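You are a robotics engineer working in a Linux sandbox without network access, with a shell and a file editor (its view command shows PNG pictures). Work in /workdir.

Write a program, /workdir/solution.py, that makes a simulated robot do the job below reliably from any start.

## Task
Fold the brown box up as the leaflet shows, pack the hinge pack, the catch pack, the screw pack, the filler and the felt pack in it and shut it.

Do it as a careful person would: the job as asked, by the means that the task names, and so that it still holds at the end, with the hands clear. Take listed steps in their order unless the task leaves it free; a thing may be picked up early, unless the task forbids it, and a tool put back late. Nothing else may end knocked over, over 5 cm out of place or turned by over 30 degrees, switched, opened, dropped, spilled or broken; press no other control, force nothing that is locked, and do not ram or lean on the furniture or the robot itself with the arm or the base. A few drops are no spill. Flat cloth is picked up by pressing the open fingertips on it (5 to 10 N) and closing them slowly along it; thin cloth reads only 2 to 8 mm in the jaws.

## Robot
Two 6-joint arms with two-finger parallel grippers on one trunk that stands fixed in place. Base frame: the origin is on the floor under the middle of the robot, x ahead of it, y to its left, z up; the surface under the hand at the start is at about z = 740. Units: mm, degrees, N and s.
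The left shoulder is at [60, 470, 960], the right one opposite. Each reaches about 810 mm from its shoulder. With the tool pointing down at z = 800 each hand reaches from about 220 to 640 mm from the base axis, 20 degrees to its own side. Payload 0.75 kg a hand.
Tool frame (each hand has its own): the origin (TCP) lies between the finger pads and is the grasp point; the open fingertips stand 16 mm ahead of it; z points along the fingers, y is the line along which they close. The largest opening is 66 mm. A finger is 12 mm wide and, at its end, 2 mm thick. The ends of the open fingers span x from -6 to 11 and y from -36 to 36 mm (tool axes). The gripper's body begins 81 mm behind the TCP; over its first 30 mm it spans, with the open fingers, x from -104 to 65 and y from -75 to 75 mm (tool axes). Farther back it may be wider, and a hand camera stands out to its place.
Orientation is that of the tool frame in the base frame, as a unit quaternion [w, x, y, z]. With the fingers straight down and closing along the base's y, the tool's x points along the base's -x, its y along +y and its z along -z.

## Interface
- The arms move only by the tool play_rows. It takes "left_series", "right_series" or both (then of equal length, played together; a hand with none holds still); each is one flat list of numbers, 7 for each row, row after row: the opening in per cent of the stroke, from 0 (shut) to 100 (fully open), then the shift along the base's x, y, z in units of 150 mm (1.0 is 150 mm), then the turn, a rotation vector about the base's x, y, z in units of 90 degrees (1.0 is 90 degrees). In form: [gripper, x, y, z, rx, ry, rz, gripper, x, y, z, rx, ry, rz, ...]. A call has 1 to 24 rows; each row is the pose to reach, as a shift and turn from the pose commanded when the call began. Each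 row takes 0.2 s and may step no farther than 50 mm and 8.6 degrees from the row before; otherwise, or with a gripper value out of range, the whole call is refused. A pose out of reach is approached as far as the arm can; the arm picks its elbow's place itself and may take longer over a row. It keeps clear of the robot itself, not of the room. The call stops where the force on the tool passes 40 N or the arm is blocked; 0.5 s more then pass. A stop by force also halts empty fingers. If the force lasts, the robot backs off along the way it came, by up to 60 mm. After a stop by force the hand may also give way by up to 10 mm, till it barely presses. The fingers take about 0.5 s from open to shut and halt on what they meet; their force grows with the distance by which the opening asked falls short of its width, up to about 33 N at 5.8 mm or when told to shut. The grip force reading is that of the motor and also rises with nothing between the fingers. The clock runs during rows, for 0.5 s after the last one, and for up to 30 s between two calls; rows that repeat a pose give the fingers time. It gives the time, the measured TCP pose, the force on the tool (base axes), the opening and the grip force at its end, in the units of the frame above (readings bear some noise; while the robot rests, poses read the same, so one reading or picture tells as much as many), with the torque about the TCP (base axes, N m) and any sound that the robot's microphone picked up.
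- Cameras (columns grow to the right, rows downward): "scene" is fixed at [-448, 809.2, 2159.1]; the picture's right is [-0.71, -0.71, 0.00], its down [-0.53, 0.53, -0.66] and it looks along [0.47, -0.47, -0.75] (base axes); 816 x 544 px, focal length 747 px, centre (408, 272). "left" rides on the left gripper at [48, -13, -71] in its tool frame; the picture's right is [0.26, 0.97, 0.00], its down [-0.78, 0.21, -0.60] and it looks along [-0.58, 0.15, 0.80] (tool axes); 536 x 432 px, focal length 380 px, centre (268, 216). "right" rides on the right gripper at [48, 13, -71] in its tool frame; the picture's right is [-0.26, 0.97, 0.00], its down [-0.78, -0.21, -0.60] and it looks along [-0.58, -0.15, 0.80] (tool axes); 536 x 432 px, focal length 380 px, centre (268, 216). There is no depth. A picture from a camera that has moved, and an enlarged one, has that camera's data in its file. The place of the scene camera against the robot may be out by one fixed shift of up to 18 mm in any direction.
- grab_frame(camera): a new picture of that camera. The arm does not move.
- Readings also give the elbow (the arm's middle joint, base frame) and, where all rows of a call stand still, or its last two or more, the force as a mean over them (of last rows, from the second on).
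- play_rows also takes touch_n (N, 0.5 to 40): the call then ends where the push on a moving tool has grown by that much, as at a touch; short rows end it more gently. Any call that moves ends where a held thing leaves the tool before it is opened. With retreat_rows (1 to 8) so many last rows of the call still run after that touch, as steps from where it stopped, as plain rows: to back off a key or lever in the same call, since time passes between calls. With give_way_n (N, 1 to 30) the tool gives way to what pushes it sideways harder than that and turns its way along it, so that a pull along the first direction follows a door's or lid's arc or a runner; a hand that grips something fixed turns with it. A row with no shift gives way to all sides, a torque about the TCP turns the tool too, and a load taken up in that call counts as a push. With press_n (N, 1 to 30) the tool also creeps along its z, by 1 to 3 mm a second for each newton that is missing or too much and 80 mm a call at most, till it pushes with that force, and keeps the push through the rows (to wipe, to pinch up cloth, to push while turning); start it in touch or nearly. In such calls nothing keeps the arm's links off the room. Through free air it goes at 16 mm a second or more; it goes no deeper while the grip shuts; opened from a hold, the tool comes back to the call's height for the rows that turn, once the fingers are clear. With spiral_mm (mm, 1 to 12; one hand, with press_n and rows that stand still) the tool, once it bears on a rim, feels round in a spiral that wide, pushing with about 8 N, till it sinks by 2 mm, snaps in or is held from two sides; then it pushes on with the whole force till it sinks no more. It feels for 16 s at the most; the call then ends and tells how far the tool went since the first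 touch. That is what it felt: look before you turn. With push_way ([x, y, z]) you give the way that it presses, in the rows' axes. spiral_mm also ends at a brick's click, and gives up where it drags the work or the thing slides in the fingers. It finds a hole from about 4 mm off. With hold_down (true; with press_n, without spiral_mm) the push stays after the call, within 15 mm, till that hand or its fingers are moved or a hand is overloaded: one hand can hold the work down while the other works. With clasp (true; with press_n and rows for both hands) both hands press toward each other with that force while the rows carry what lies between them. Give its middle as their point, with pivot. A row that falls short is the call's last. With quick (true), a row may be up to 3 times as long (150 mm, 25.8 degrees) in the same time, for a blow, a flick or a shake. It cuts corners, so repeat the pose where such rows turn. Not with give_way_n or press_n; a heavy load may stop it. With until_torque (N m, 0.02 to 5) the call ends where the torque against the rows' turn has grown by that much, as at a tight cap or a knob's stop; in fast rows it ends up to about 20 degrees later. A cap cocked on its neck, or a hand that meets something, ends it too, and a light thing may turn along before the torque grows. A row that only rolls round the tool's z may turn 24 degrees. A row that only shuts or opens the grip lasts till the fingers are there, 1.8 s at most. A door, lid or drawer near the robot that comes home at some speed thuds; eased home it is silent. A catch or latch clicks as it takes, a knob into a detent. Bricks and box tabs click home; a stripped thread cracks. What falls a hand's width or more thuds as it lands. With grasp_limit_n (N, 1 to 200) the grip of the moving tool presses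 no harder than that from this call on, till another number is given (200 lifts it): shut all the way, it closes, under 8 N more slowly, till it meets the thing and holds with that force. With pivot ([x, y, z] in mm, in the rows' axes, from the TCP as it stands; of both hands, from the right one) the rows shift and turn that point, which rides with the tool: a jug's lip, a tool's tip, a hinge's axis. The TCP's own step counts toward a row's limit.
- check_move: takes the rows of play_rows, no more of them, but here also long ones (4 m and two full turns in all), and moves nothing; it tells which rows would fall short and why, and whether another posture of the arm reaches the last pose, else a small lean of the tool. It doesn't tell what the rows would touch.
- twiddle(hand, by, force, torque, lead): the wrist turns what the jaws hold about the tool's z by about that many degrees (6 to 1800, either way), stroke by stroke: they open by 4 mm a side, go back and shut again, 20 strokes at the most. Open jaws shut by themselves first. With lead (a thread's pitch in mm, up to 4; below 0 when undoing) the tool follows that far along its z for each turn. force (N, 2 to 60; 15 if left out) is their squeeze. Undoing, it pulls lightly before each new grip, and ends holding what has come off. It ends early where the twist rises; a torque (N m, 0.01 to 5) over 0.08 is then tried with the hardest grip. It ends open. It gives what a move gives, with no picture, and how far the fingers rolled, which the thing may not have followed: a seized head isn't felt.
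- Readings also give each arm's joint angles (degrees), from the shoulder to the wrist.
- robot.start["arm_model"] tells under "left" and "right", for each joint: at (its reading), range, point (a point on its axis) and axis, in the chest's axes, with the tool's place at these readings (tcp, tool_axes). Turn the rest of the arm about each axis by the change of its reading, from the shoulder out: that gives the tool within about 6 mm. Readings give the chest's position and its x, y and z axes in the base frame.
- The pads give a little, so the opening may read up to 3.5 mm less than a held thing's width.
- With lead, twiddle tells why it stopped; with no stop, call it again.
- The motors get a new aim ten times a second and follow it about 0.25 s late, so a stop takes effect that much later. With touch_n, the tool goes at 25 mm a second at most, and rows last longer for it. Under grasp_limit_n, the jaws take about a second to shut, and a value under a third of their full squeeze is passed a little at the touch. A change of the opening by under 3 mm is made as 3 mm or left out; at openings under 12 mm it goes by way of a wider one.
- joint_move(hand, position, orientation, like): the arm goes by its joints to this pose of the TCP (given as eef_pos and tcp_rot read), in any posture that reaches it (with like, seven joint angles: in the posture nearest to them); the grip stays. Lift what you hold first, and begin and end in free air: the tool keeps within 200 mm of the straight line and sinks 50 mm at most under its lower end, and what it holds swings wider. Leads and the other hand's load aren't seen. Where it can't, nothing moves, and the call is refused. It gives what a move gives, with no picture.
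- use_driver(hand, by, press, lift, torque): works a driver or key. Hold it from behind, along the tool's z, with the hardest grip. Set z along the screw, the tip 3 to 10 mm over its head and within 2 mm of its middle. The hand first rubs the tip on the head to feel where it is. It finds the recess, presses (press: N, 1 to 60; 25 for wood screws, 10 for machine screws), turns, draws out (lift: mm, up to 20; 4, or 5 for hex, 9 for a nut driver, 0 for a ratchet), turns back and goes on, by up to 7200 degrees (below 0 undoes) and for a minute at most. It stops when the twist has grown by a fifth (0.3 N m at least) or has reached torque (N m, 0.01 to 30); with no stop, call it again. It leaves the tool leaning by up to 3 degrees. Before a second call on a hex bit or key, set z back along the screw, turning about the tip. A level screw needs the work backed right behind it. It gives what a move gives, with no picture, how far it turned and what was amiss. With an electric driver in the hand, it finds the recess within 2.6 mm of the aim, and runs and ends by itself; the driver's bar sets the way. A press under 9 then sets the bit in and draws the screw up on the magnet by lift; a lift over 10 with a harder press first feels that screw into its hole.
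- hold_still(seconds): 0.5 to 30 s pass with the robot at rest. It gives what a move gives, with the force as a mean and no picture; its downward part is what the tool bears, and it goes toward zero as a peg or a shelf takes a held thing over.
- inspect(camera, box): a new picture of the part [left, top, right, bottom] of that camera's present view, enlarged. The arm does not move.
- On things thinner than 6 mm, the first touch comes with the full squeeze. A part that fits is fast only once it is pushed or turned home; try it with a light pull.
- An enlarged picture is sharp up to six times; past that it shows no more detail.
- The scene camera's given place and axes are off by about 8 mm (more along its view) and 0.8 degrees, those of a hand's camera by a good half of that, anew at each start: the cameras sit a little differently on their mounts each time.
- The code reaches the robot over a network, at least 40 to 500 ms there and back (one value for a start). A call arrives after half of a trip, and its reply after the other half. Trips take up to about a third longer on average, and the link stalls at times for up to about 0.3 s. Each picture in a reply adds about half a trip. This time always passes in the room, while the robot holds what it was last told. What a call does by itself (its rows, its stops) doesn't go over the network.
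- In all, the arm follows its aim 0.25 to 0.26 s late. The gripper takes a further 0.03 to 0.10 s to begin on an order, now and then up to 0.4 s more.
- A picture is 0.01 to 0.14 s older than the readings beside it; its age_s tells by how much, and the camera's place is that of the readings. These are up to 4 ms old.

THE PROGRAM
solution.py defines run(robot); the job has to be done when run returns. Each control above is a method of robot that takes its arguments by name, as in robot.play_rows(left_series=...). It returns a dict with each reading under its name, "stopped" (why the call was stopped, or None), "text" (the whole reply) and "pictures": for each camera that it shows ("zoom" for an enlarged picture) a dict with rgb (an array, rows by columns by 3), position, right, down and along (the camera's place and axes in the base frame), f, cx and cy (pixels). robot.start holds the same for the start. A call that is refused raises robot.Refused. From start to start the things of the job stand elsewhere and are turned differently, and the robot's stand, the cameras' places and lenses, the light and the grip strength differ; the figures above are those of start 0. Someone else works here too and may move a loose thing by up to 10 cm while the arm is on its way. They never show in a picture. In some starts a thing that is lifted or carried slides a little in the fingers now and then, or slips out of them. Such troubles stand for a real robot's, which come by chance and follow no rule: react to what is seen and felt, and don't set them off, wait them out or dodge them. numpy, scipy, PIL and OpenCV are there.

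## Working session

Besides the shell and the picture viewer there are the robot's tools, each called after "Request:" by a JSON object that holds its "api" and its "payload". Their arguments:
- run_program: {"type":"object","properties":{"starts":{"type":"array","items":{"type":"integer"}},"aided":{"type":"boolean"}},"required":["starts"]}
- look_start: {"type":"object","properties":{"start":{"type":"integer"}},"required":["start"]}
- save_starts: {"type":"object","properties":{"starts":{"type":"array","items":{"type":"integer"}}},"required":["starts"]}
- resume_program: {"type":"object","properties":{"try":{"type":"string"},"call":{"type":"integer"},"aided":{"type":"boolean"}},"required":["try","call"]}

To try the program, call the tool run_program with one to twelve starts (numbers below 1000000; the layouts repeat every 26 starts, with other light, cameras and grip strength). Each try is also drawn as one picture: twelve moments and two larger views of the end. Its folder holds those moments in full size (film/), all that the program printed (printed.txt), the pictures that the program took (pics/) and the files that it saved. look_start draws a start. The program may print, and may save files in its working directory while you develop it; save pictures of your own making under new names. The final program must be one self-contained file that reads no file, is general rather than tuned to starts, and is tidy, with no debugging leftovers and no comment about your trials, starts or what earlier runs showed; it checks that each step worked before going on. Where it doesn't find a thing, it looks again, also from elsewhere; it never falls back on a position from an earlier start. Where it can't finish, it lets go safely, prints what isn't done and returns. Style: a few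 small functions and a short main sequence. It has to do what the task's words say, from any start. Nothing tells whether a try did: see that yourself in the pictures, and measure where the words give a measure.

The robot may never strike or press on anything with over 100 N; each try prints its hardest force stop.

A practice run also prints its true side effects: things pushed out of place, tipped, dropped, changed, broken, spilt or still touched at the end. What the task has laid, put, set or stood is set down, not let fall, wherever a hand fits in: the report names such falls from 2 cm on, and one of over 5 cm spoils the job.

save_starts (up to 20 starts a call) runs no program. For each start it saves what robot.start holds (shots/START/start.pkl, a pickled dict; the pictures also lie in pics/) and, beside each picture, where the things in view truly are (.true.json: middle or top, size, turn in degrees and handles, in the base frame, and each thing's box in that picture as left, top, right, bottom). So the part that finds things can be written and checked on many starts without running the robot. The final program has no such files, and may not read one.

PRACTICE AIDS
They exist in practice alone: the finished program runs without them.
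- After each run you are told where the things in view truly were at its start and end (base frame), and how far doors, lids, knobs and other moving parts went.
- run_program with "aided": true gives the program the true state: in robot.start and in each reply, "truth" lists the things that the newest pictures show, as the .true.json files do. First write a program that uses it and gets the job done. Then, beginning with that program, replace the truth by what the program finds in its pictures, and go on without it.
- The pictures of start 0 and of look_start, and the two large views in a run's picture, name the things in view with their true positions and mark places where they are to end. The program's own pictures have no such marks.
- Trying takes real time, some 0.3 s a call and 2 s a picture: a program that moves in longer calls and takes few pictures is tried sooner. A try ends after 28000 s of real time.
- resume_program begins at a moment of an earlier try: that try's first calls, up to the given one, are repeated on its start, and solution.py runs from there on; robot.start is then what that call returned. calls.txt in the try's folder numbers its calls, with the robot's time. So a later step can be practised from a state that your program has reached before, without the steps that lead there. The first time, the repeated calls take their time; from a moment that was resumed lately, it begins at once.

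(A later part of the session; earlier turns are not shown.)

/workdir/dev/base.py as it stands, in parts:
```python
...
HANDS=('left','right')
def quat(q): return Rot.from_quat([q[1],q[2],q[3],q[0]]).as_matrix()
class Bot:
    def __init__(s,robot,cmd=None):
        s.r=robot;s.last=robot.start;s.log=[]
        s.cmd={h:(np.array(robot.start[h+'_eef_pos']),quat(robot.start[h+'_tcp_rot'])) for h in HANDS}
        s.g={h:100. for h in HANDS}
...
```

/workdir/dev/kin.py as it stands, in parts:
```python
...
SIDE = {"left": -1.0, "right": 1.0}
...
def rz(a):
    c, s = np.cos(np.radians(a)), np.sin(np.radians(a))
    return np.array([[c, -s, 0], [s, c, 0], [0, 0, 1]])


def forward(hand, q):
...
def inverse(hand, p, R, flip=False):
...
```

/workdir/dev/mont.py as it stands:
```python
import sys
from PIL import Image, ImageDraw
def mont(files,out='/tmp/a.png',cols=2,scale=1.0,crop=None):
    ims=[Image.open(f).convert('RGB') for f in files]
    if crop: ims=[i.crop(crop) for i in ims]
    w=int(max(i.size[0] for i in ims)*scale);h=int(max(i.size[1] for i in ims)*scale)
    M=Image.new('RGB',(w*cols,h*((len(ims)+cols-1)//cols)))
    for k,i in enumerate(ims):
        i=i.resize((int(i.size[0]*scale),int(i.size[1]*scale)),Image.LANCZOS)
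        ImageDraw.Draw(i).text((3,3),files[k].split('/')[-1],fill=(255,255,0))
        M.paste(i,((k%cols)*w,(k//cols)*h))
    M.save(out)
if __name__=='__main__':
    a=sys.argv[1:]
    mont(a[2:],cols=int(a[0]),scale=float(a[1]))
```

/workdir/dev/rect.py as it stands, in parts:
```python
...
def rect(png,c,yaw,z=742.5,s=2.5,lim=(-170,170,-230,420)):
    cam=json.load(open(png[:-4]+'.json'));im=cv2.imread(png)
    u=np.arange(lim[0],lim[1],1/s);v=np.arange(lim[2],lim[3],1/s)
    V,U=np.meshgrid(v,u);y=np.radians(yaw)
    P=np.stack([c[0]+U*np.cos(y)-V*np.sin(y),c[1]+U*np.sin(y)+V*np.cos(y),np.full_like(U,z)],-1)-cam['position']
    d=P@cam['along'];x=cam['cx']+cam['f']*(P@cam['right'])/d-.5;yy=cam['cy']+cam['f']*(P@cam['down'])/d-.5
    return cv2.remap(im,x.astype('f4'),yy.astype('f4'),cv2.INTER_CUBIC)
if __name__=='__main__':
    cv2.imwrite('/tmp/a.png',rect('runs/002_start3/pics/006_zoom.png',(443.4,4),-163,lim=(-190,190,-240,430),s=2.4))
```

Request:
{"api": "run_program", "payload": {"starts": [4,1], "aided": true}}

```text
start 4: the program ran to its end; ended at 229 s after 159 calls; force stops 0; side effects: none; picture: runs/004_start4/film.png
truly, at the start (base frame, mm): brown box middle [494.0, 23.0, 741.0], turned 178.0 degrees; hinge pack middle [683.0, 285.0, 750.0], turned -14.0 degrees; brown box inside top [494.0, 21.0, 743.0], turned 178.0 degrees; catch pack middle [459.0, -490.0, 750.0], turned -93.0 degrees; screw pack middle [434.0, 388.0, 750.0], turned 15.0 degrees; filler middle [365.0, -443.0, 750.0], turned 84.0 degrees; felt pack middle [325.0, -356.0, 749.0], turned 35.0 degrees; brown box lid middle [485.0, -228.0, 741.0], turned to 0.0 degrees (shut 90.0, open 0.0); brown box right lid wing middle [366.0, -227.0, 741.0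], turned to 0.0 degrees (shut 90.0, open 0.0); brown box lid flap middle [480.0, -347.0, 741.0], turned to 0.0 degrees (shut 90.0, open 0.0); brown box right side middle [366.0, 28.0, 741.0], turned to 0.0 degrees (shut 90.0, open 0.0); brown box right front ear middle [371.0, 155.0, 741.0], turned to -0.0 degrees (shut 90.0, open 0.0); brown box back wall middle [489.0, -105.0, 741.0], turned to -0.0 degrees (shut 90.0, open 0.0); brown box right back ear middle [361.0, -100.0, 741.0], turned to 0.0 degrees (shut 90.0, open 0.0); brown box left lid wing middle [602.0, -236.0, 741.0], turned to 0.0 degrees (shut 90.0, open 0.0); brown box front wall middle [499.0, 151.0, 741.0], turned to -0.0 degrees (shut 90.0, open 0.0)
truly, at the end (base frame, mm): brown box middle [494.0, 23.0, 741.0], turned 178.0 degrees; hinge pack middle [683.0, 285.0, 750.0], turned -14.0 degrees; brown box inside top [494.0, 21.0, 743.0], turned 178.0 degrees; catch pack middle [459.0, -490.0, 750.0], turned -93.0 degrees; screw pack middle [434.0, 388.0, 750.0], turned 15.0 degrees; filler middle [365.0, -443.0, 750.0], turned 84.0 degrees; felt pack middle [325.0, -356.0, 749.0], turned 35.0 degrees; brown box lid flap middle [480.0, -347.0, 741.0], turned to 0.0 degrees (shut 90.0, open 0.0); brown box right lid wing middle [366.0, -227.0, 741.0], turned to 0.0 degrees (shut 90.0, open 0.0); brown box lid middle [485.0, -228.0, 741.0], turned to 0.0 degrees (shut 90.0, open 0.0); brown box right front ear middle [371.0, 155.0, 741.0], turned to -0.0 degrees (shut 90.0, open 0.0); brown box inner wall middle [501.0, 210.0, 741.0], turned to 0.0 degrees (shut 90.0, open 0.0); brown box wall top middle [500.0, 181.0, 741.0], turned to -0.0 degrees (shut 90.0, open 0.0); brown box right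 back ear middle [361.0, -100.0, 741.0], turned to 0.0 degrees (shut 90.0, open 0.0); brown box front wall middle [499.0, 151.0, 741.0], turned to -0.0 degrees (shut 90.0, open 0.0); brown box left lid wing middle [602.0, -236.0, 741.0], turned to 0.0 degrees (shut 90.0, open 0.0)
truly, parts that move: brown box lid turns from 90 (shut) to 0 (open) degrees: 0 at the start, 0 to 0 on the way, 0 at the end; brown box right lid wing turns from 90 (shut) to 0 (open) degrees: 0 at the start, 0 to 0 on the way, 0 at the end; brown box lid flap turns from 90 (shut) to 0 (open) degrees: 0 at the start, 0 to 0 on the way, 0 at the end; brown box right side turns from 90 (shut) to 0 (open) degrees: 0 at the start, 0 to 0 on the way, 0 at the end; brown box right front ear turns from 90 (shut) to 0 (open) degrees: -0 at the start, -0 to -0 on the way, -0 at the end; brown box back wall turns from 90 (shut) to 0 (open) degrees: -0 at the start, -0 to -0 on the way, -0 at the end; brown box right back ear turns from 90 (shut) to 0 (open) degrees: 0 at the start, 0 to 0 on the way, 0 at the end; brown box left lid wing turns from 90 (shut) to 0 (open) degrees: 0 at the start, 0 to 0 on the way, 0 at the end

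start 1: the program ran to its end; ended at 224 s after 159 calls; force stops 0; side effects: none; picture: runs/004_start1/film.png
truly, at the start (base frame, mm): brown box middle [407.0, 13.0, 741.0], turned 170.0 degrees; hinge pack middle [354.0, 287.0, 750.0], turned 129.0 degrees; brown box inside top [407.0, 12.0, 743.0], turned 170.0 degrees; catch pack middle [364.0, -473.0, 750.0], turned -135.0 degrees; screw pack middle [477.0, 304.0, 750.0], turned -156.0 degrees; filler middle [455.0, -459.0, 750.0], turned 169.0 degrees; felt pack middle [325.0, -393.0, 749.0], turned 177.0 degrees; brown box lid middle [361.0, -234.0, 741.0], turned to 0.0 degrees (shut 90.0, open 0.0); brown box right side middle [281.0, 37.0, 741.0], turned to 0.0 degrees (shut 90.0, open 0.0); brown box right lid wing middle [245.0, -216.0, 741.0], turned to 0.0 degrees (shut 90.0, open 0.0); brown box right front ear middle [304.0, 162.0, 741.0], turned to -0.0 degrees (shut 90.0, open 0.0); brown box back wall middle [384.0, -113.0, 741.0], turned to -0.0 degrees (shut 90.0, open 0.0); brown box lid flap middle [340.0, -350.0, 741.0], turned to 0.0 degrees (shut 90.0, open 0.0); brown box left lid wing middle [477.0, -259.0, 741.0], turned to 0.0 degrees (shut 90.0, open 0.0); brown box right back ear middle [258.0, -89.0, 741.0], turned to 0.0 degrees (shut 90.0, open 0.0); brown box front wall middle [430.0, 139.0, 741.0], turned to -0.0 degrees (shut 90.0, open 0.0)
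truly, at the end (base frame, mm): brown box middle [407.0, 13.0, 741.0], turned 170.0 degrees; hinge pack middle [354.0, 287.0, 750.0], turned 129.0 degrees; brown box inside top [407.0, 12.0, 743.0], turned 170.0 degrees; catch pack middle [364.0, -473.0, 750.0], turned -135.0 degrees; screw pack middle [477.0, 304.0, 750.0], turned -156.0 degrees; filler middle [455.0, -459.0, 750.0], turned 169.0 degrees; felt pack middle [325.0, -393.0, 749.0], turned 177.0 degrees; brown box lid flap middle [340.0, -350.0, 741.0], turned to 0.0 degrees (shut 90.0, open 0.0); brown box lid middle [361.0, -234.0, 741.0], turned to 0.0 degrees (shut 90.0, open 0.0); brown box right lid wing middle [245.0, -216.0, 741.0], turned to 0.0 degrees (shut 90.0, open 0.0); brown box left lid wing middle [477.0, -259.0, 741.0], turned to 0.0 degrees (shut 90.0, open 0.0); brown box inner wall middle [441.0, 198.0, 741.0], turned to -0.0 degrees (shut 90.0, open 0.0); brown box right front ear middle [304.0, 162.0, 741.0], turned to -0.0 degrees (shut 90.0, open 0.0); brown box wall top middle [436.0, 169.0, 741.0], turned to -0.0 degrees (shut 90.0, open 0.0); brown box back wall middle [384.0, -113.0, 741.0], turned to -0.0 degrees (shut 90.0, open 0.0); brown box front wall middle [430.0, 139.0, 741.0], turned to -0.0 degrees (shut 90.0, open 0.0)
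truly, parts that move: brown box lid turns from 90 (shut) to 0 (open) degrees: 0 at the start, 0 to 0 on the way, 0 at the end; brown box right side turns from 90 (shut) to 0 (open) degrees: 0 at the start, 0 to 0 on the way, 0 at the end; brown box right lid wing turns from 90 (shut) to 0 (open) degrees: 0 at the start, 0 to 0 on the way, 0 at the end; brown box right front ear turns from 90 (shut) to 0 (open) degrees: -0 at the start, -0 to -0 on the way, -0 at the end; brown box back wall turns from 90 (shut) to 0 (open) degrees: -0 at the start, -0 to -0 on the way, -0 at the end; brown box lid flap turns from 90 (shut) to 0 (open) degrees: 0 at the start, 0 to 0 on the way, 0 at the end; brown box left lid wing turns from 90 (shut) to 0 (open) degrees: 0 at the start, 0 to 0 on the way, 0 at the end; brown box right back ear turns from 90 (shut) to 0 (open) degrees: 0 at the start, 0 to 0 on the way, 0 at the end
```

```bash
cd /workdir; ls runs runs/*4_*; cat runs/004*/printed.txt runs/005*/printed.txt
```

```text
runs:
002_start3
003_start4
004_start1
004_start4

runs/004_start1:
calls.txt
film
film.png
log.pkl
pics
printed.txt
solution.py

runs/004_start4:
calls.txt
film
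film.png
log.pkl
pics
printed.txt
solution.pycat: 'runs/005*/printed.txt': No such file or directory
```

```bash
cd /workdir/dev; ls -l --time-style=full-iso ../runs/004*/log.pkl ../runs/004*/solution.py; cat > an1.py <<'E'
from kin import *
exec(open('base.py').read())
np.set_printoptions(suppress=True,precision=1,linewidth=200)
L=pickle.load(open('../runs/004_start4/log.pkl','rb'))
prev={}
for i,e in enumerate(L):
    if e['kind']=='pic' and i%2==0:
        h=e['cam'];r=e['read'];p,R=e['cmd'][h];qc=inverse(h,p,R);q=np.array(r[h+'_joint angles'])[[0,1,3,4,5,6]]
        pm=np.array(r[h+'_eef_pos']);p0=np.array(L[i-2]['read'][h+'_eef_pos'])
        qp=np.array(L[i-3]['read'][h+'_joint angles'])[[0,1,3,4,5,6]]
        print(h[0],p,pm-p,pm-p0,'dq',q-qc,'dir',np.sign(q-qp).astype(int),'fk',forward(h,q)[0]-pm,np.array(r[h+'_mean force']))
E
python3 an1.py
```

```text
-rw-r--r-- 1 agent agent 36431475 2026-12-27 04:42:13.983877393 +0000 ../runs/004_start1/log.pkl
-rw-r--r-- 1 agent agent     5749 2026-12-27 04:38:41.860091845 +0000 ../runs/004_start1/solution.py
-rw-r--r-- 1 agent agent 36431422 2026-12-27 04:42:14.639877393 +0000 ../runs/004_start4/log.pkl
-rw-r--r-- 1 agent agent     5749 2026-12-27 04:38:39.901913028 +0000 ../runs/004_start4/solution.py
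l [301.   75.8 929.7] [0.3 3.3 3.9] [-0.2 -0.6  0.3] dq [-0.5 -0.9  0.8  0.5 -0.2 -0.7] dir [ 1 -1  1 -1  1  1] fk [ 0.1 -0.3 -0.3] [-1.9  3.4 -0.7]
l [497.6 142.7 876. ] [-1.2  2.6  2. ] [ 0.1 -0.3 -0.2] dq [-0.3  1.8 -3.4  0.5  4.  -0.4] dir [ 1  1 -1 -1  1 -1] fk [-0.2 -0.1 -1. ] [-5.   4.1 -0.6]
l [446.4  -2.9 881.9] [-0.2  3.3  1.5] [ 0.3 -0.3 -0.2] dq [ 0.  -0.6  1.1 -0.9 -0.5  0.7] dir [-1  1 -1 -1 -1  1] fk [ 0.4  0.  -0.6] [-3.   4.7 -0.2]
l [410.2 317.9 944.4] [-1.7  0.3 -3.1] [-0.1  1.2 -0.3] dq [-0.7  1.1 -0.8  1.7  1.7 -1.7] dir [-1 -1  1  1 -1 -1] fk [ 0.2 -0.3 -0.7] [ 2.9 -1.4 -0.1]
l [454.9 132.7 882.9] [-4.9  1.5  3.3] [ 0.3 -0.3  0.1] dq [ 0.1 -1.   1.   0.2 -0.1  0.2] dir [-1  1  1  1 -1 -1] fk [ 0.9 -0.2  0. ] [-2.7  1.6  0.1]
l [433.5 451.7 937.5] [-1.6 -1.2 -1.8] [-0.8  0.7 -0.1] dq [ 0.2  1.8 -2.3 -0.6  3.7  0.5] dir [-1 -1  1  1 -1 -1] fk [ 0.6  0.2 -0.3] [ 3.6 -0.2  0.2]
l [440.6  25.7 884.4] [-1.   3.5  1.6] [ 0.5 -0.9 -0.2] dq [-0.4 -0.9  1.6  0.8 -0.8 -0.6] dir [ 1  1 -1  1  1 -1] fk [ 0.   0.2 -1. ] [-3.5  3.7 -0.1]
l [323.3 239.4 916.6] [-1.5 -1.5 -0.6] [-0.5  1.   0. ] dq [-0.2  0.3 -0.2  1.   0.2 -0.9] dir [-1 -1  1  1  1 -1] fk [ 0.2 -0.2 -0.3] [ 2.3 -2.4 -0.6]
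l [458.  -28.  862.8] [-0.6  3.8  0.6] [ 0.4 -0.5  0.1] dq [ 0.1 -0.8  1.7 -0.8 -0.4  0.2] dir [ 1  1 -1 -1 -1  1] fk [ 0.3 -0.1 -0.7] [-4.   6.  -0.2]
l [388.4 166.9 860.2] [-3.9  1.2 -5.7] [0.1 0.5 0.1] dq [ 0.5  0.6  0.1 -1.5  0.3  1.8] dir [-1 -1  1  1 -1 -1] fk [-0.1 -0.5 -0.7] [ 2.6 -2.4 -1.2]
l [317.8 176.4 859.3] [-2.7  1.4 -3.2] [-1.4  1.3 -0.2] dq [-0.1  0.3  0.5  1.1 -0.  -0.8] dir [-1 -1  1  1 -1 -1] fk [ 0.2 -0.7  0.1] [ 2.2 -1.9 -1.6]
l [327.8 109.1 907.5] [-1.4  2.6  5.5] [ 0.  -0.4 -0.1] dq [-0.2 -1.1  0.7  0.2 -0.   0. ] dir [ 1  1 -1 -1  1 -1] fk [ 0.5 -0.1 -0.4] [-2.   3.3 -0.6]
l [323.8  61.1 902.1] [-1.   4.4  4.4] [-0.1 -1.2  0. ] dq [-0.2 -1.2  1.1  0.2 -0.3 -0.6] dir [ 1  1 -1 -1  1  1] fk [ 0.1 -0.2 -0.6] [-1.6  3.8 -0.5]
r [ 387.3 -275.3  837.5] [-3.4 -3.9  4.6] [ 0.9  1.4 -0.6] dq [-0.9 -0.8  0.4  1.1  1.1 -1.2] dir [ 1  1 -1  1 -1 -1] fk [ 0.4 -0.2 -0.5] [-3.3 -2.1  0.6]
r [ 324.5 -145.2  891.7] [-2.1 -0.8 -4.8] [-0.3  0.   0.4] dq [ 0.2  0.7  0.1 -0.2 -0.   0.8] dir [-1 -1  1  1 -1 -1] fk [-0.1  0.5 -0.6] [ 2.6  2.1 -1.3]
r [ 349.6 -190.1  912.8] [-2.2 -1.2  3.5] [ 0.4  0.4 -0.1] dq [-0.5 -0.5  0.1  1.3  0.6 -1.7] dir [-1  1 -1  1  1  1] fk [ 0.6  0.1 -0.3] [-2.7 -2.  -0.6]
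r [ 434.9 -206.   865.1] [-5.  -2.4  2.5] [1.4 0.1 0.1] dq [-0.4 -0.5  0.2  1.8  1.1 -1.8] dir [-1  1 -1 -1 -1 -1] fk [ 0.5  0.4 -0.7] [-3.1 -1.9  0.2]
r [320.  -97.7 963.2] [-0.9 -3.3  2.4] [-0.3  0.4  0.4] dq [ 0.3 -0.5  0.4 -1.1  0.3  0.7] dir [ 1 -1  1 -1 -1  1] fk [ 0.4  0.8 -0.1] [-1.1 -3.5 -0.9]
r [291.6 -35.5 935.5] [  2.3  -0.9 -12.2] [-0.4  0.   0.1] dq [ 0.2  2.  -0.9 -1.1  0.8  0.4] dir [ 1 -1  1  1  1  1] fk [-0.2  0.7 -0.6] [ 2.1  4.2 -0.3]
r [378.7 135.  951.1] [ 1.2 -1.1 -2.4] [1.4 0.9 0.6] dq [ 0.2  1.4 -2.3 -0.3  2.4 -0.5] dir [ 1  1 -1 -1  1  1] fk [-0.4  0.6 -0.7] [-0.8 -3.1  0.2]
r [ 467.3 -402.9  903.5] [-0.1  1.1 -6.5] [-0.4 -1.3  0.1] dq [ 0.   2.3 -2.  -0.3  2.8  0.4] dir [-1 -1  1  1 -1 -1] fk [ 0.1  0.4 -1. ] [ 3.6  0.4 -1. ]
r [ 373.3 -243.   975.7] [-3.2  0.2 -5.8] [ 0.9 -0.7  1.3] dq [0.  0.7 0.5 0.4 0.1 0.2] dir [-1 -1 -1  1  1 -1] fk [ 0.6  0.1 -0.2] [-1.1  0.4 -2.4]
r [ 401.3 -110.9  957. ] [-0.6 -2.9  1.6] [0.2 0.4 0.2] dq [ 0.2 -0.3  0.2 -1.1  0.4  0.7] dir [ 1 -1 -1 -1 -1  1] fk [ 0.3  0.4 -0.9] [-2.6 -3.2 -0.9]
r [355.1  11.3 912.5] [-2.7 -2.9 -0.2] [1.1 1.  0.2] dq [ 0.5 -0.2  0.  -1.8  1.3  1.4] dir [-1  1 -1  1 -1  1] fk [ 0.5  0.5 -0.2] [-1.9 -3.2  0.1]
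r [ 490.6 -278.3  871.5] [-4.1 -0.4  2. ] [ 0.9  0.  -0.3] dq [-0.1  0.4 -1.1  0.7  2.7 -0.4] dir [-1  1  1  1 -1 -1] fk [ 0.3  0.4 -0.4] [-3.8 -1.1 -0.3]
r [372.4  -5.7 882.2] [-1.  -3.2  0.6] [0.7 0.8 0. ] dq [-0.1 -1.2  2.1 -0.1 -1.2 -0.3] dir [ 1  1 -1 -1  1  1] fk [ 0.3  0.2 -0.4] [-3.6 -6.1 -0.8]
```

```bash
cd /workdir; ls runs/004_start4/pics/*left.png | wc -l; python3 dev/mont.py 3 1 $(ls runs/004_start4/pics/*left.png | sed -n '2p;3p;4p;6p;10p;12p')
```

```text
27
```

View /tmp/a.png

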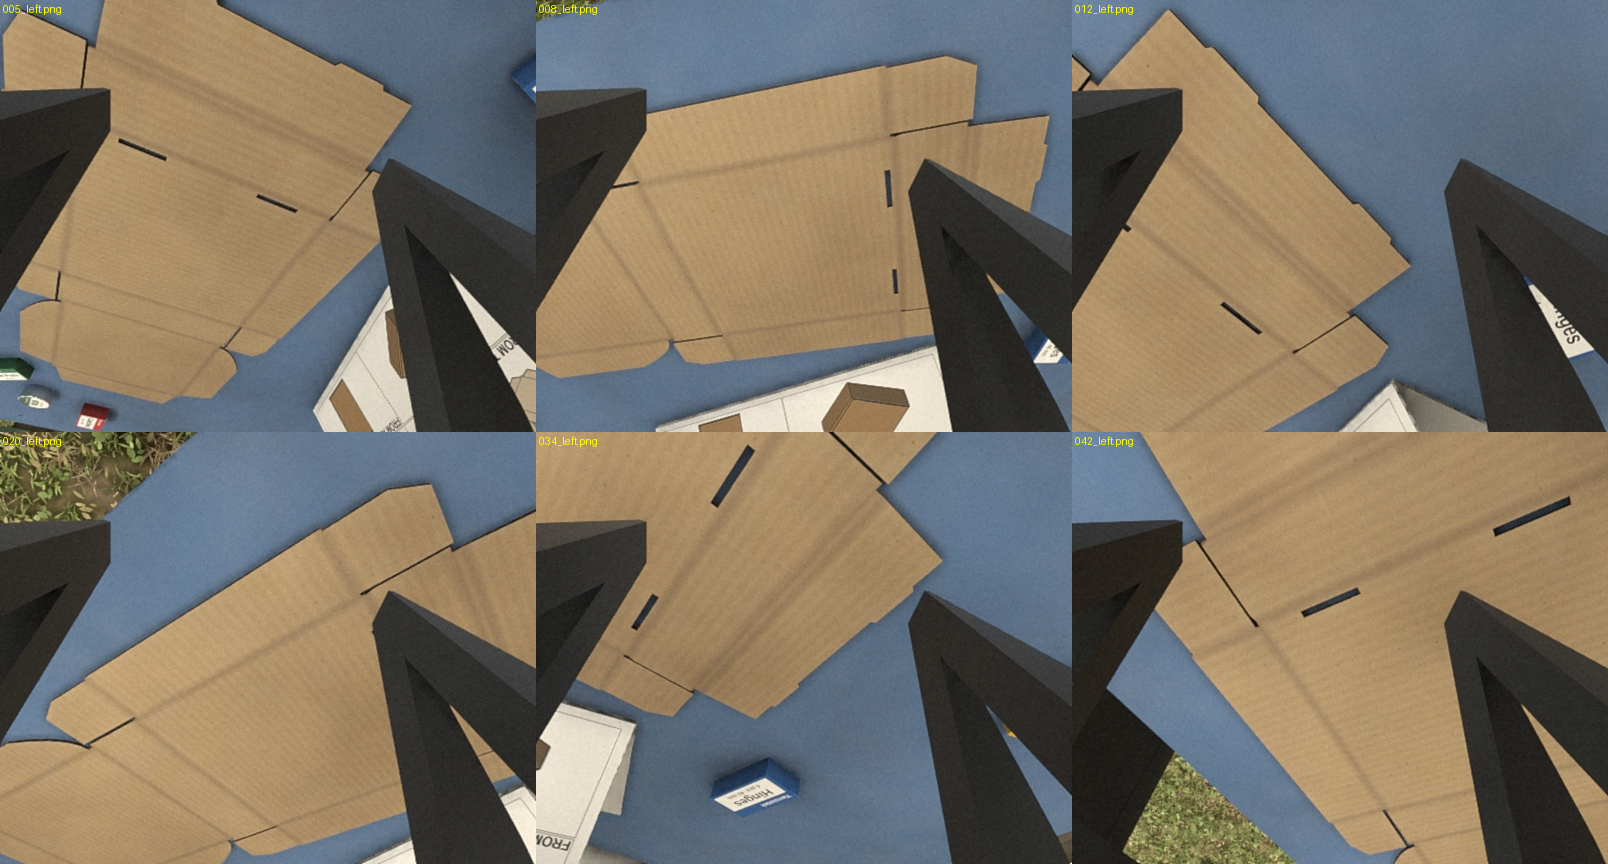

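```bash
cd /workdir/dev; cat > an2.py <<'E'
from kin import *
exec(open('base.py').read())
import cv2
from scipy.optimize import least_squares
from scipy.ndimage import map_coordinates
np.set_printoptions(suppress=True,precision=1,linewidth=200)
# half outline, counter-clockwise (card on the left of travel)
def segs_from(V):
    S=[]
    for poly in V:
        for a,b in zip(poly[:-1],poly[1:]):
            S.append((a,b));S.append(((-b[0],b[1]),(-a[0],a[1])))
    return np.array(S,float)
V=[[(0,-213.5),(40,-213.5)],[(42,-216.5),(72,-216.5)],[(74,-213.5),(96.5,-213.5),(99.5,-156)],
   [(105,-159),(143.5,-159),(153.3,-140),(153.3,-101)],[(155,-100),(155,100)],[(153.3,101),(153.3,139),(143.5,158),(105,158)],
   [(142,211),(142,322),(98,339.5)],[(92,349),(80,392),(0,392)],
   [(38,-94.5),(74,-94.5)][::-1],[(74,-98.5),(38,-98.5)][::-1]]
V[-2]=[(38,-94.5),(74,-94.5)];V[-1]=[(74,-98.5),(38,-98.5)]
S=segs_from(V)
def samples(S,step=4):
    P=[];N=[];I=[]
    for i,(a,b) in enumerate(S):
        L=np.linalg.norm(b-a);t=(b-a)/L;n=max(2,int(L/step))
        for f in np.linspace(2,L-2,n): P.append(a+t*f);N.append([t[1],-t[0]]);I.append((i,f/L))
    return np.array(P),np.array(N),np.array(I)
def proj(P,pos,Rc,cam):
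    d=(P-pos)@Rc
    return np.stack([cam['cx']+cam['f']*d[:,0]/d[:,2]-.5,cam['cy']+cam['f']*d[:,1]/d[:,2]-.5],1),d[:,2]
def camR(cam):
    u,s,vt=np.linalg.svd(np.array([cam['right'],cam['down'],cam['along']]).T);return u@vt
def edges(F,ok,x,n,rad):
    t=np.arange(-rad-3,rad+3.01,.5)
    X=x[:,None]+n[:,None]*t[None,:,None]
    f=map_coordinates(F,[X[...,1],X[...,0]],order=1,mode='nearest');o=map_coordinates(ok,[X[...,1],X[...,0]],order=0,cval=0)
    cr=(f[:,:-1]>.5)&(f[:,1:]<=.5)&(o[:,1:]>0)&(o[:,:-1]>0)
    cost=np.where(cr,np.abs(t[:-1]),1e3);k=cost.argmin(1);i=np.arange(len(x))
    good=cost[i,k]<=rad
    off=t[k]+.5*(f[i,k]-.5)/np.maximum(f[i,k]-f[i,k+1],1e-6)
    return off,good
def feat(rgb):
    a=rgb.astype('f4');F=a[...,0]-.58*a[...,2]
    card=(a[...,0]>1.35*a[...,2])&(a[...,0]>90)&(a[...,0]>1.08*a[...,1])
    c=cv2.erode(card.astype('u1'),np.ones((5,5))).astype('f4')
    lev=cv2.GaussianBlur(F*c,(0,0),6)/np.maximum(cv2.GaussianBlur(c,(0,0),6),1e-4)
    lev=np.where(lev>30,lev,100)
    return F/lev
if __name__=='__main__':
    out=[]
    for run in ['004_start4','004_start1']:
        L=pickle.load(open(f'../runs/{run}/log.pkl','rb'))
        pics=[(i,e) for i,e in enumerate(L) if e['kind']=='pic']
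        T={t['name']:t for i,e in pics for t in e['truth']}
        c=np.array(T['brown box']['centre'][:2]);v=np.array(T['brown box lid flap']['centre'][:2])-T['brown box inner wall']['centre'][:2];yaw=np.degrees(np.arctan2(-v[0],v[1]))
        B=rz(yaw);print(c,yaw)
        mask={h:cv2.erode((np.max([e['pic']['rgb'].max(2) for i,e in pics if e['cam']==h],0)>115).astype('u1'),np.ones((9,9))) for h in HANDS}
        P2,N2,I=samples(S)
        P=np.c_[P2,np.zeros(len(P2))]@B.T+[*c,742.8];N=np.c_[N2,np.zeros(len(P2))]@B.T
        for i,e in pics:
            cam=e['pic'];h=e['cam'];F=feat(cam['rgb']);R0=camR(cam);p0=np.array(cam['position']);w=np.zeros(6)
            tcp=np.array(e['read'][h+'_eef_pos'])
            def pose(w):
                D=Rot.from_rotvec(np.radians(w[3:])).as_matrix();return tcp+w[:3]+D@(p0-tcp),D@R0
            for rad in [45,35,25,15,10,6,4,3,2]:
                x,d=proj(P,*pose(w),cam);n=proj(P+N,*pose(w),cam)[0]-x;n/=np.linalg.norm(n,axis=1)[:,None]
                tg=proj(P+np.cross([0,0,1],N),*pose(w),cam)[0]-x;tg/=np.linalg.norm(tg,axis=1)[:,None];n2=np.c_[tg[:,1],-tg[:,0]];n=n2*np.sign((n2*n).sum(1))[:,None]
                off,g=edges(F,mask[h],x,n,rad);g&=d>20
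                y=(x+n*off[:,None])[g]
                r=least_squares(lambda w:np.r_[((proj(P[g],*pose(w),cam)[0]-y)*n[g]).sum(1),w[:3]/15,w[3:]/5],w,loss='cauchy',f_scale=max(rad/5,.5));w=r.x
            res=r.fun[:-6];sd=np.sqrt(np.diag(np.linalg.inv(r.jac.T@r.jac)))*.5
            Rt=quat(e['read'][h+'_tcp_rot'])
            q=np.array(e['read'][h+'_joint angles'])[[0,1,3,4,5,6]]
            A=rz(SIDE[h]*q[0])
            print(run[-1],h[0],g.sum(),'%.2f'%np.median(abs(res)),'arm frame',A.T@w[:3],A.T@w[3:],'sd',sd[:3].max().round(1),q.round())
            out.append(dict(run=run,h=h,q=q,w=w,B=B,c=c,I=I[g],y=y,n=n[g],cam={k:v for k,v in cam.items() if k!='rgb'},read=e['read'],cmd=e['cmd'][h],pose=pose(w),res=res,qprev=np.array(L[i-3]['read'][h+'_joint angles'])[[0,1,3,4,5,6]]))
    pickle.dump(out,open('/tmp/fits.pkl','wb'))
E
python3 an2.py | awk 'NR<=54 || NR%2==0'
```

```text
[494.  23.] 177.84085860261325
4 l 331 0.14 arm frame [ 7.9 -2.6 -4.1] [ 2.3 -0.9 -2. ] sd 0.2 [ 22.  27.  79.  10.  73. -61.]
4 l 247 0.13 arm frame [ 3.9  5.6 -5.3] [ 2.6 -1.4 -2.1] sd 0.4 [58. 24. 81.  1. 76. 32.]
4 l 136 0.07 arm frame [ 6.  -0.2 -4.6] [ 2.8 -1.3 -2. ] sd 0.4 [ 24.  35.  74.   1.  80. -32.]
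4 l 137 0.13 arm frame [ 3.8 -7.8 -5.2] [ 2.2 -0.6 -1.5] sd 0.5 [  38.   50.   46.   -4.   91. -110.]
4 l 171 0.12 arm frame [ 8.1  3.6 -3.1] [ 2.1 -1.1 -2.5] sd 0.3 [55. 20. 97.  1. 64.  6.]
4 l 107 0.12 arm frame [-1.3  1.6 -1.7] [ 2.9 -1.2 -2.3] sd 0.9 [ 53.  42.  63. -10.  54.  84.]
4 l 151 0.10 arm frame [ 8.3  1.7 -1.9] [ 2.3 -1.  -2.2] sd 0.7 [ 46.  37.  70.  -2.  71. -14.]
4 l 238 0.11 arm frame [ 8.1  1.7 -1.8] [ 2.4 -1.1 -2.3] sd 0.4 [ 22.   4. 109.   3.  60. -26.]
4 l 142 0.24 arm frame [-1.5  3.9 -5.3] [ 3.1 -1.5 -2.5] sd 0.4 [42. 26. 88. -0. 63. 67.]
4 l 106 0.07 arm frame [ 7.7  6.2 -6.2] [ 2.1 -0.8 -2.3] sd 1.9 [35. 26. 89. 19. 50. 18.]
4 l 130 0.09 arm frame [ 6.4 -6.4 -4.3] [ 2.1 -0.6 -2. ] sd 0.6 [ 36.  39.  67.  -1.  77. -95.]
4 l 158 0.11 arm frame [ 2.4 -6.5 -1.2] [ 2.7 -0.6 -2.4] sd 1.0 [  -1.    2.  113.    8.   57. -124.]
4 l 81 0.07 arm frame [-1.9 -0.7 -3.4] [ 2.7 -1.  -2.7] sd 0.5 [ 36.  15. 110.  -0.  36.  95.]
4 l 78 0.09 arm frame [-0.6 -0.7 -7.4] [ 3.6 -2.3 -1.8] sd 5.0 [46. 40. 64. 10. 61. 26.]
4 l 199 0.13 arm frame [-0.4 -5.2 -3.9] [ 2.8 -0.8 -2.8] sd 0.4 [ 62.  24.  98. -31.  31. 143.]
4 l 231 0.11 arm frame [ 6.1  5.4 -3.8] [ 2.4 -1.4 -2.7] sd 0.3 [ 42.   3. 115.  -1.  59.  17.]
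4 l 215 0.12 arm frame [ 5.1  5.1 -4.7] [ 2.6 -1.4 -2. ] sd 0.3 [53. 24. 75. -0. 79. 14.]
4 l 135 0.16 arm frame [-4.9 -2.7 -0.7] [ 2.9 -1.1 -2.2] sd 0.8 [ 56.  56.  40. -15.  69. 114.]
4 l 208 0.12 arm frame [ 3.4  4.5 -0.4] [ 2.3 -1.  -1.9] sd 0.5 [63. 30. 73. -0. 72. 51.]
4 l 142 0.24 arm frame [-1.2 -0.5 -8. ] [ 3.2 -1.5 -2.7] sd 0.3 [ 38.  16. 115.  24.  29.  47.]
4 l 106 0.09 arm frame [-0.9  5.5 -5.4] [ 3.2 -1.6 -2.5] sd 1.2 [50. 42. 64. -9. 63. 72.]
4 l 215 0.13 arm frame [ 2.7  1.4 -8.3] [ 2.3 -1.4 -2.7] sd 0.5 [ 38.  11. 124.  40.  36.  -9.]
4 l 169 0.16 arm frame [-1.5  1.3 -8.4] [ 3.3 -1.7 -2. ] sd 0.4 [ 35.   6. 110.  18.  43.  54.]
4 l 228 0.16 arm frame [ 1.6  6.1 -5. ] [ 2.7 -1.5 -2.3] sd 0.6 [54. 25. 84. -2. 77. 46.]
4 l 322 0.13 arm frame [ 8.  -1.1 -1.6] [ 2.5 -1.  -2.3] sd 0.3 [ 17.  -0. 112.  11.  58. -53.]
4 l 167 0.12 arm frame [ 4.   5.1 -1.2] [ 2.5 -1.3 -2.7] sd 0.4 [ 61.  24.  88. -12.  61.  49.]
4 r 45 0.16 arm frame [-12.2   7.9  -3.9] [-5.3 -8.3  4.3] sd 0.7 [ 28.  20. 107.   4.  60. -38.]
4 r 149 0.10 arm frame [ 2.4  3.9 -1.2] [-2.4 -0.4  4. ] sd 0.6 [54. 24. 86. -3. 66. 34.]
4 r 224 0.11 arm frame [-3.   7.  -4.9] [-3.1 -1.8  3.7] sd 0.4 [ 36.  11. 121.  55.  41.  -2.]
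4 r 260 0.10 arm frame [3.9 0.3 1.1] [-2.7 -0.1  4.2] sd 0.5 [ 50. -12. 124. -18.  48. -50.]
4 r 263 0.13 arm frame [ 0.4  1.7 -2.6] [-2.4 -1.1  4.1] sd 0.4 [ 42.   9. 107.   6.  56. -30.]
4 r 246 0.16 arm frame [ 1.1  1.8 -2.9] [-2.4 -0.8  4.4] sd 0.2 [ 46.   3. 114.  -4.  58.  15.]
4 r 214 0.12 arm frame [ 0.4  3.4 -0.8] [-2.4 -0.6  4.2] sd 0.6 [ 38.  20. 102.  -7.  47. -42.]
4 r 201 0.15 arm frame [-0.1  1.7 -3.4] [-1.7 -1.3  4.2] sd 0.3 [ 16.  27.  93.  10.  58. -93.]
4 r 170 0.09 arm frame [ 5.6  5.6 -3.3] [-3.5  0.2  3.8] sd 0.5 [ 62.   6. 105. -22.  48. 107.]
4 r 83 0.06 arm frame [ 0.5  6.4 -1.5] [-2.9 -0.3  3.9] sd 8.5 [53. 32. 78. -9. 61. 38.]
4 r 173 0.13 arm frame [ 4.3  5.2 -2.4] [-2.7 -0.3  3.9] sd 0.3 [63. 23. 85. -3. 62. 87.]
4 r 172 0.11 arm frame [ 5.3  6.  -1.8] [-3.  -0.1  3.9] sd 0.7 [67. 23. 88. -8. 51. 97.]
4 r 191 0.14 arm frame [ 8.5  8.9 -1.5] [-4.1  1.   2.6] sd 0.5 [ 70.  49.  45. -35.  52. 144.]
4 r 117 0.12 arm frame [ 3.2  2.3 -3.5] [-2.3 -0.8  4.1] sd 1.1 [ 44.  40.  69.   6.  62. -79.]
4 r 292 0.10 arm frame [-0.1  0.9 -4. ] [-1.9 -1.4  4.2] sd 0.3 [   2.   12.  109.   21.   52. -123.]
4 r 200 0.13 arm frame [ 0.7  4.9 -2. ] [-2.9 -0.9  4.1] sd 0.7 [ 48.   7. 116.  12.  40.  25.]
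4 r 264 0.12 arm frame [-3.8  3.  -5.2] [-2.5 -2.2  3.2] sd 0.4 [ 20.   3. 111.  38.  65. -28.]
4 r 270 0.12 arm frame [ 0.4  1.3 -2. ] [-2.6 -1.1  3.9] sd 0.5 [ 22.  14.  96.   9.  52. -86.]
4 r 126 0.11 arm frame [ 5.5  4.4 -1.8] [-3.1 -0.   3.6] sd 1.9 [48. 14. 95. -7. 49. 96.]
4 r 159 0.15 arm frame [ 5.1  7.8 -1.7] [-3.  -0.   4.2] sd 0.3 [ 63.  19. 107. -17.  32.  94.]
4 r 179 0.14 arm frame [ 6.9  9.5 -0.3] [-3.6  0.2  3.6] sd 0.4 [ 61.  24.  93. -14.  27. 120.]
4 r 163 0.12 arm frame [-1.4  2.1 -3.4] [-2.  -1.2  4. ] sd 0.5 [34. 18. 88.  0. 79.  1.]
4 r 142 0.13 arm frame [ 0.7  0.1 -2.5] [-1.7 -0.9  4.1] sd 0.4 [ 23.  26.  89.   2.  61. -92.]
4 r 200 0.12 arm frame [-0.8  3.  -3.3] [-2.5 -1.4  3.8] sd 0.6 [ 40.  11. 105.  17.  57. -15.]
4 r 104 0.18 arm frame [ -6.4  62.7 -16.1] [-9.4 -1.2 -1.8] sd 0.9 [56. 48. 49. -1. 84. 42.]
4 r 257 0.12 arm frame [3.9 1.8 0. ] [-3.  -0.5  4.2] sd 0.5 [ 43. -10. 127. -10.  33. -76.]
[407.  13.] 169.55720248276336
1 l 214 0.10 arm frame [-1.8 -2.8  5.1] [ 4.7 -1.3 -2.9] sd 0.4 [  14.   14.  103.    6.   48. -114.]
1 l 69 0.37 arm frame [-51.5  -8.2  42.1] [ 13.2 -12.4   4.6] sd 1.1 [  12.   11.  110.   29.   54. -165.]
1 l 146 0.15 arm frame [ 2.3 -0.6  2.5] [ 5.3 -1.1 -1.1] sd 0.5 [ 42.  33.  64.   2.  84. -97.]
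1 l 167 0.09 arm frame [ 2.  -1.9  4. ] [ 5.1 -1.1 -2.1] sd 0.6 [ 32.  27.  79.   0.  75. -60.]
1 l 133 0.11 arm frame [ 6.7 -9.6  6.5] [ 4.1 -1.4 -3.1] sd 0.7 [ 62.  33.  78. -14.  49.  96.]
1 l 203 0.09 arm frame [ 1.1 -1.3  4.7] [ 4.6 -1.2 -2.7] sd 0.5 [ 31. -10. 124.   2.  58. -17.]
1 l 114 0.10 arm frame [ 1.  -5.4  0.1] [ 4.2 -1.  -3.2] sd 1.0 [ 43.  17. 105.  18.  41.  25.]
1 l 62 0.07 arm frame [-2.3  3.9  5.4] [ 4.9 -1.3 -2.6] sd 1.7 [   1.  -15.  130.    8.   56. -123.]
1 l 69 0.06 arm frame [ 3.2 -6.4  3. ] [ 4.3 -0.9 -2.4] sd 5.6 [55. 30. 81.  7. 53. 34.]
1 l 131 0.08 arm frame [ 9.  -7.8  6.9] [ 4.6 -1.3 -2.5] sd 1.7 [ 64.  45.  61. -18.  62. 126.]
1 l 66 0.08 arm frame [2.  0.7 1.4] [ 4.2 -1.2 -2.1] sd 7.1 [55. 52. 47.  5. 73. 61.]
1 l 174 0.14 arm frame [ 0.8 -6.1  1. ] [ 4.6 -1.6 -3. ] sd 0.5 [ 46.  -5. 122.  12.  39.  69.]
1 l 45 0.06 arm frame [ 4.  -0.1  5.4] [ 2.7 -2.2 -3.4] sd 1.1 [ 46.  18. 108.   4.  58.  95.]
1 r 74 0.08 arm frame [ 0.2  4.7 -5. ] [ 2.3 -2.7  2.3] sd 1.6 [49. 41. 65. -1. 79. 99.]
1 r 113 0.29 arm frame [-30.8 -21.2  46.9] [-2.  -0.4 -0.3] sd 0.8 [ 18.  14. 115.  11.  48. -93.]
1 r 56 0.09 arm frame [ -0.4  -5.7 -10.7] [ 1.8 -2.4  2.5] sd 5.9 [ 68.  51.  44.  -1.  85. 115.]
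1 r 97 0.14 arm frame [9.  4.5 0.3] [ 1.3 -2.   2.4] sd 2.6 [ 51.  27.  91.   4.  52. -72.]
1 r 212 0.10 arm frame [ 4.7  4.9 -0.4] [ 0.9 -4.   0.4] sd 1.0 [ 23. -13. 127.  38.  62. -26.]
1 r 117 0.12 arm frame [12.5  3.1 -9.3] [-0. -1.  1.] sd 1.7 [ 58.   3. 110. -13.  46. 110.]
1 r 147 0.16 arm frame [ 2.3  5.3 -0.5] [ 1.2 -2.   1.8] sd 0.8 [ 27.  12. 111.   2.  53. -88.]
1 r 95 0.11 arm frame [ 8.9  4.3 -1.3] [ 1.2 -2.3  2. ] sd 1.3 [ 40.  14. 114.  10.  48. -78.]
1 r 249 0.10 arm frame [ 4.3  2.5 -1. ] [ 1.2 -2.1  2. ] sd 0.6 [ 18.   9. 110.   4.  52. -77.]
1 r 58 0.14 arm frame [ 2.8  4.9 -4.2] [ 1.4 -2.5  1.9] sd 9.3 [49. 22. 95. -4. 57. 74.]
1 r 186 0.12 arm frame [ 4.9  5.3 -2.1] [ 1.4 -2.   2. ] sd 0.6 [ 34.   5. 120.  -2.  48. -62.]
1 r 147 0.12 arm frame [ 2.2  5.9 -2.1] [ 1.6 -2.6  1.6] sd 2.2 [ 44.  17. 110.   3.  52.  -7.]
1 r 59 0.16 arm frame [ 2.6  7.1 -5.7] [ 1.9 -2.   2. ] sd 0.6 [  27.   21.   96.   -2.   66. -107.]
```

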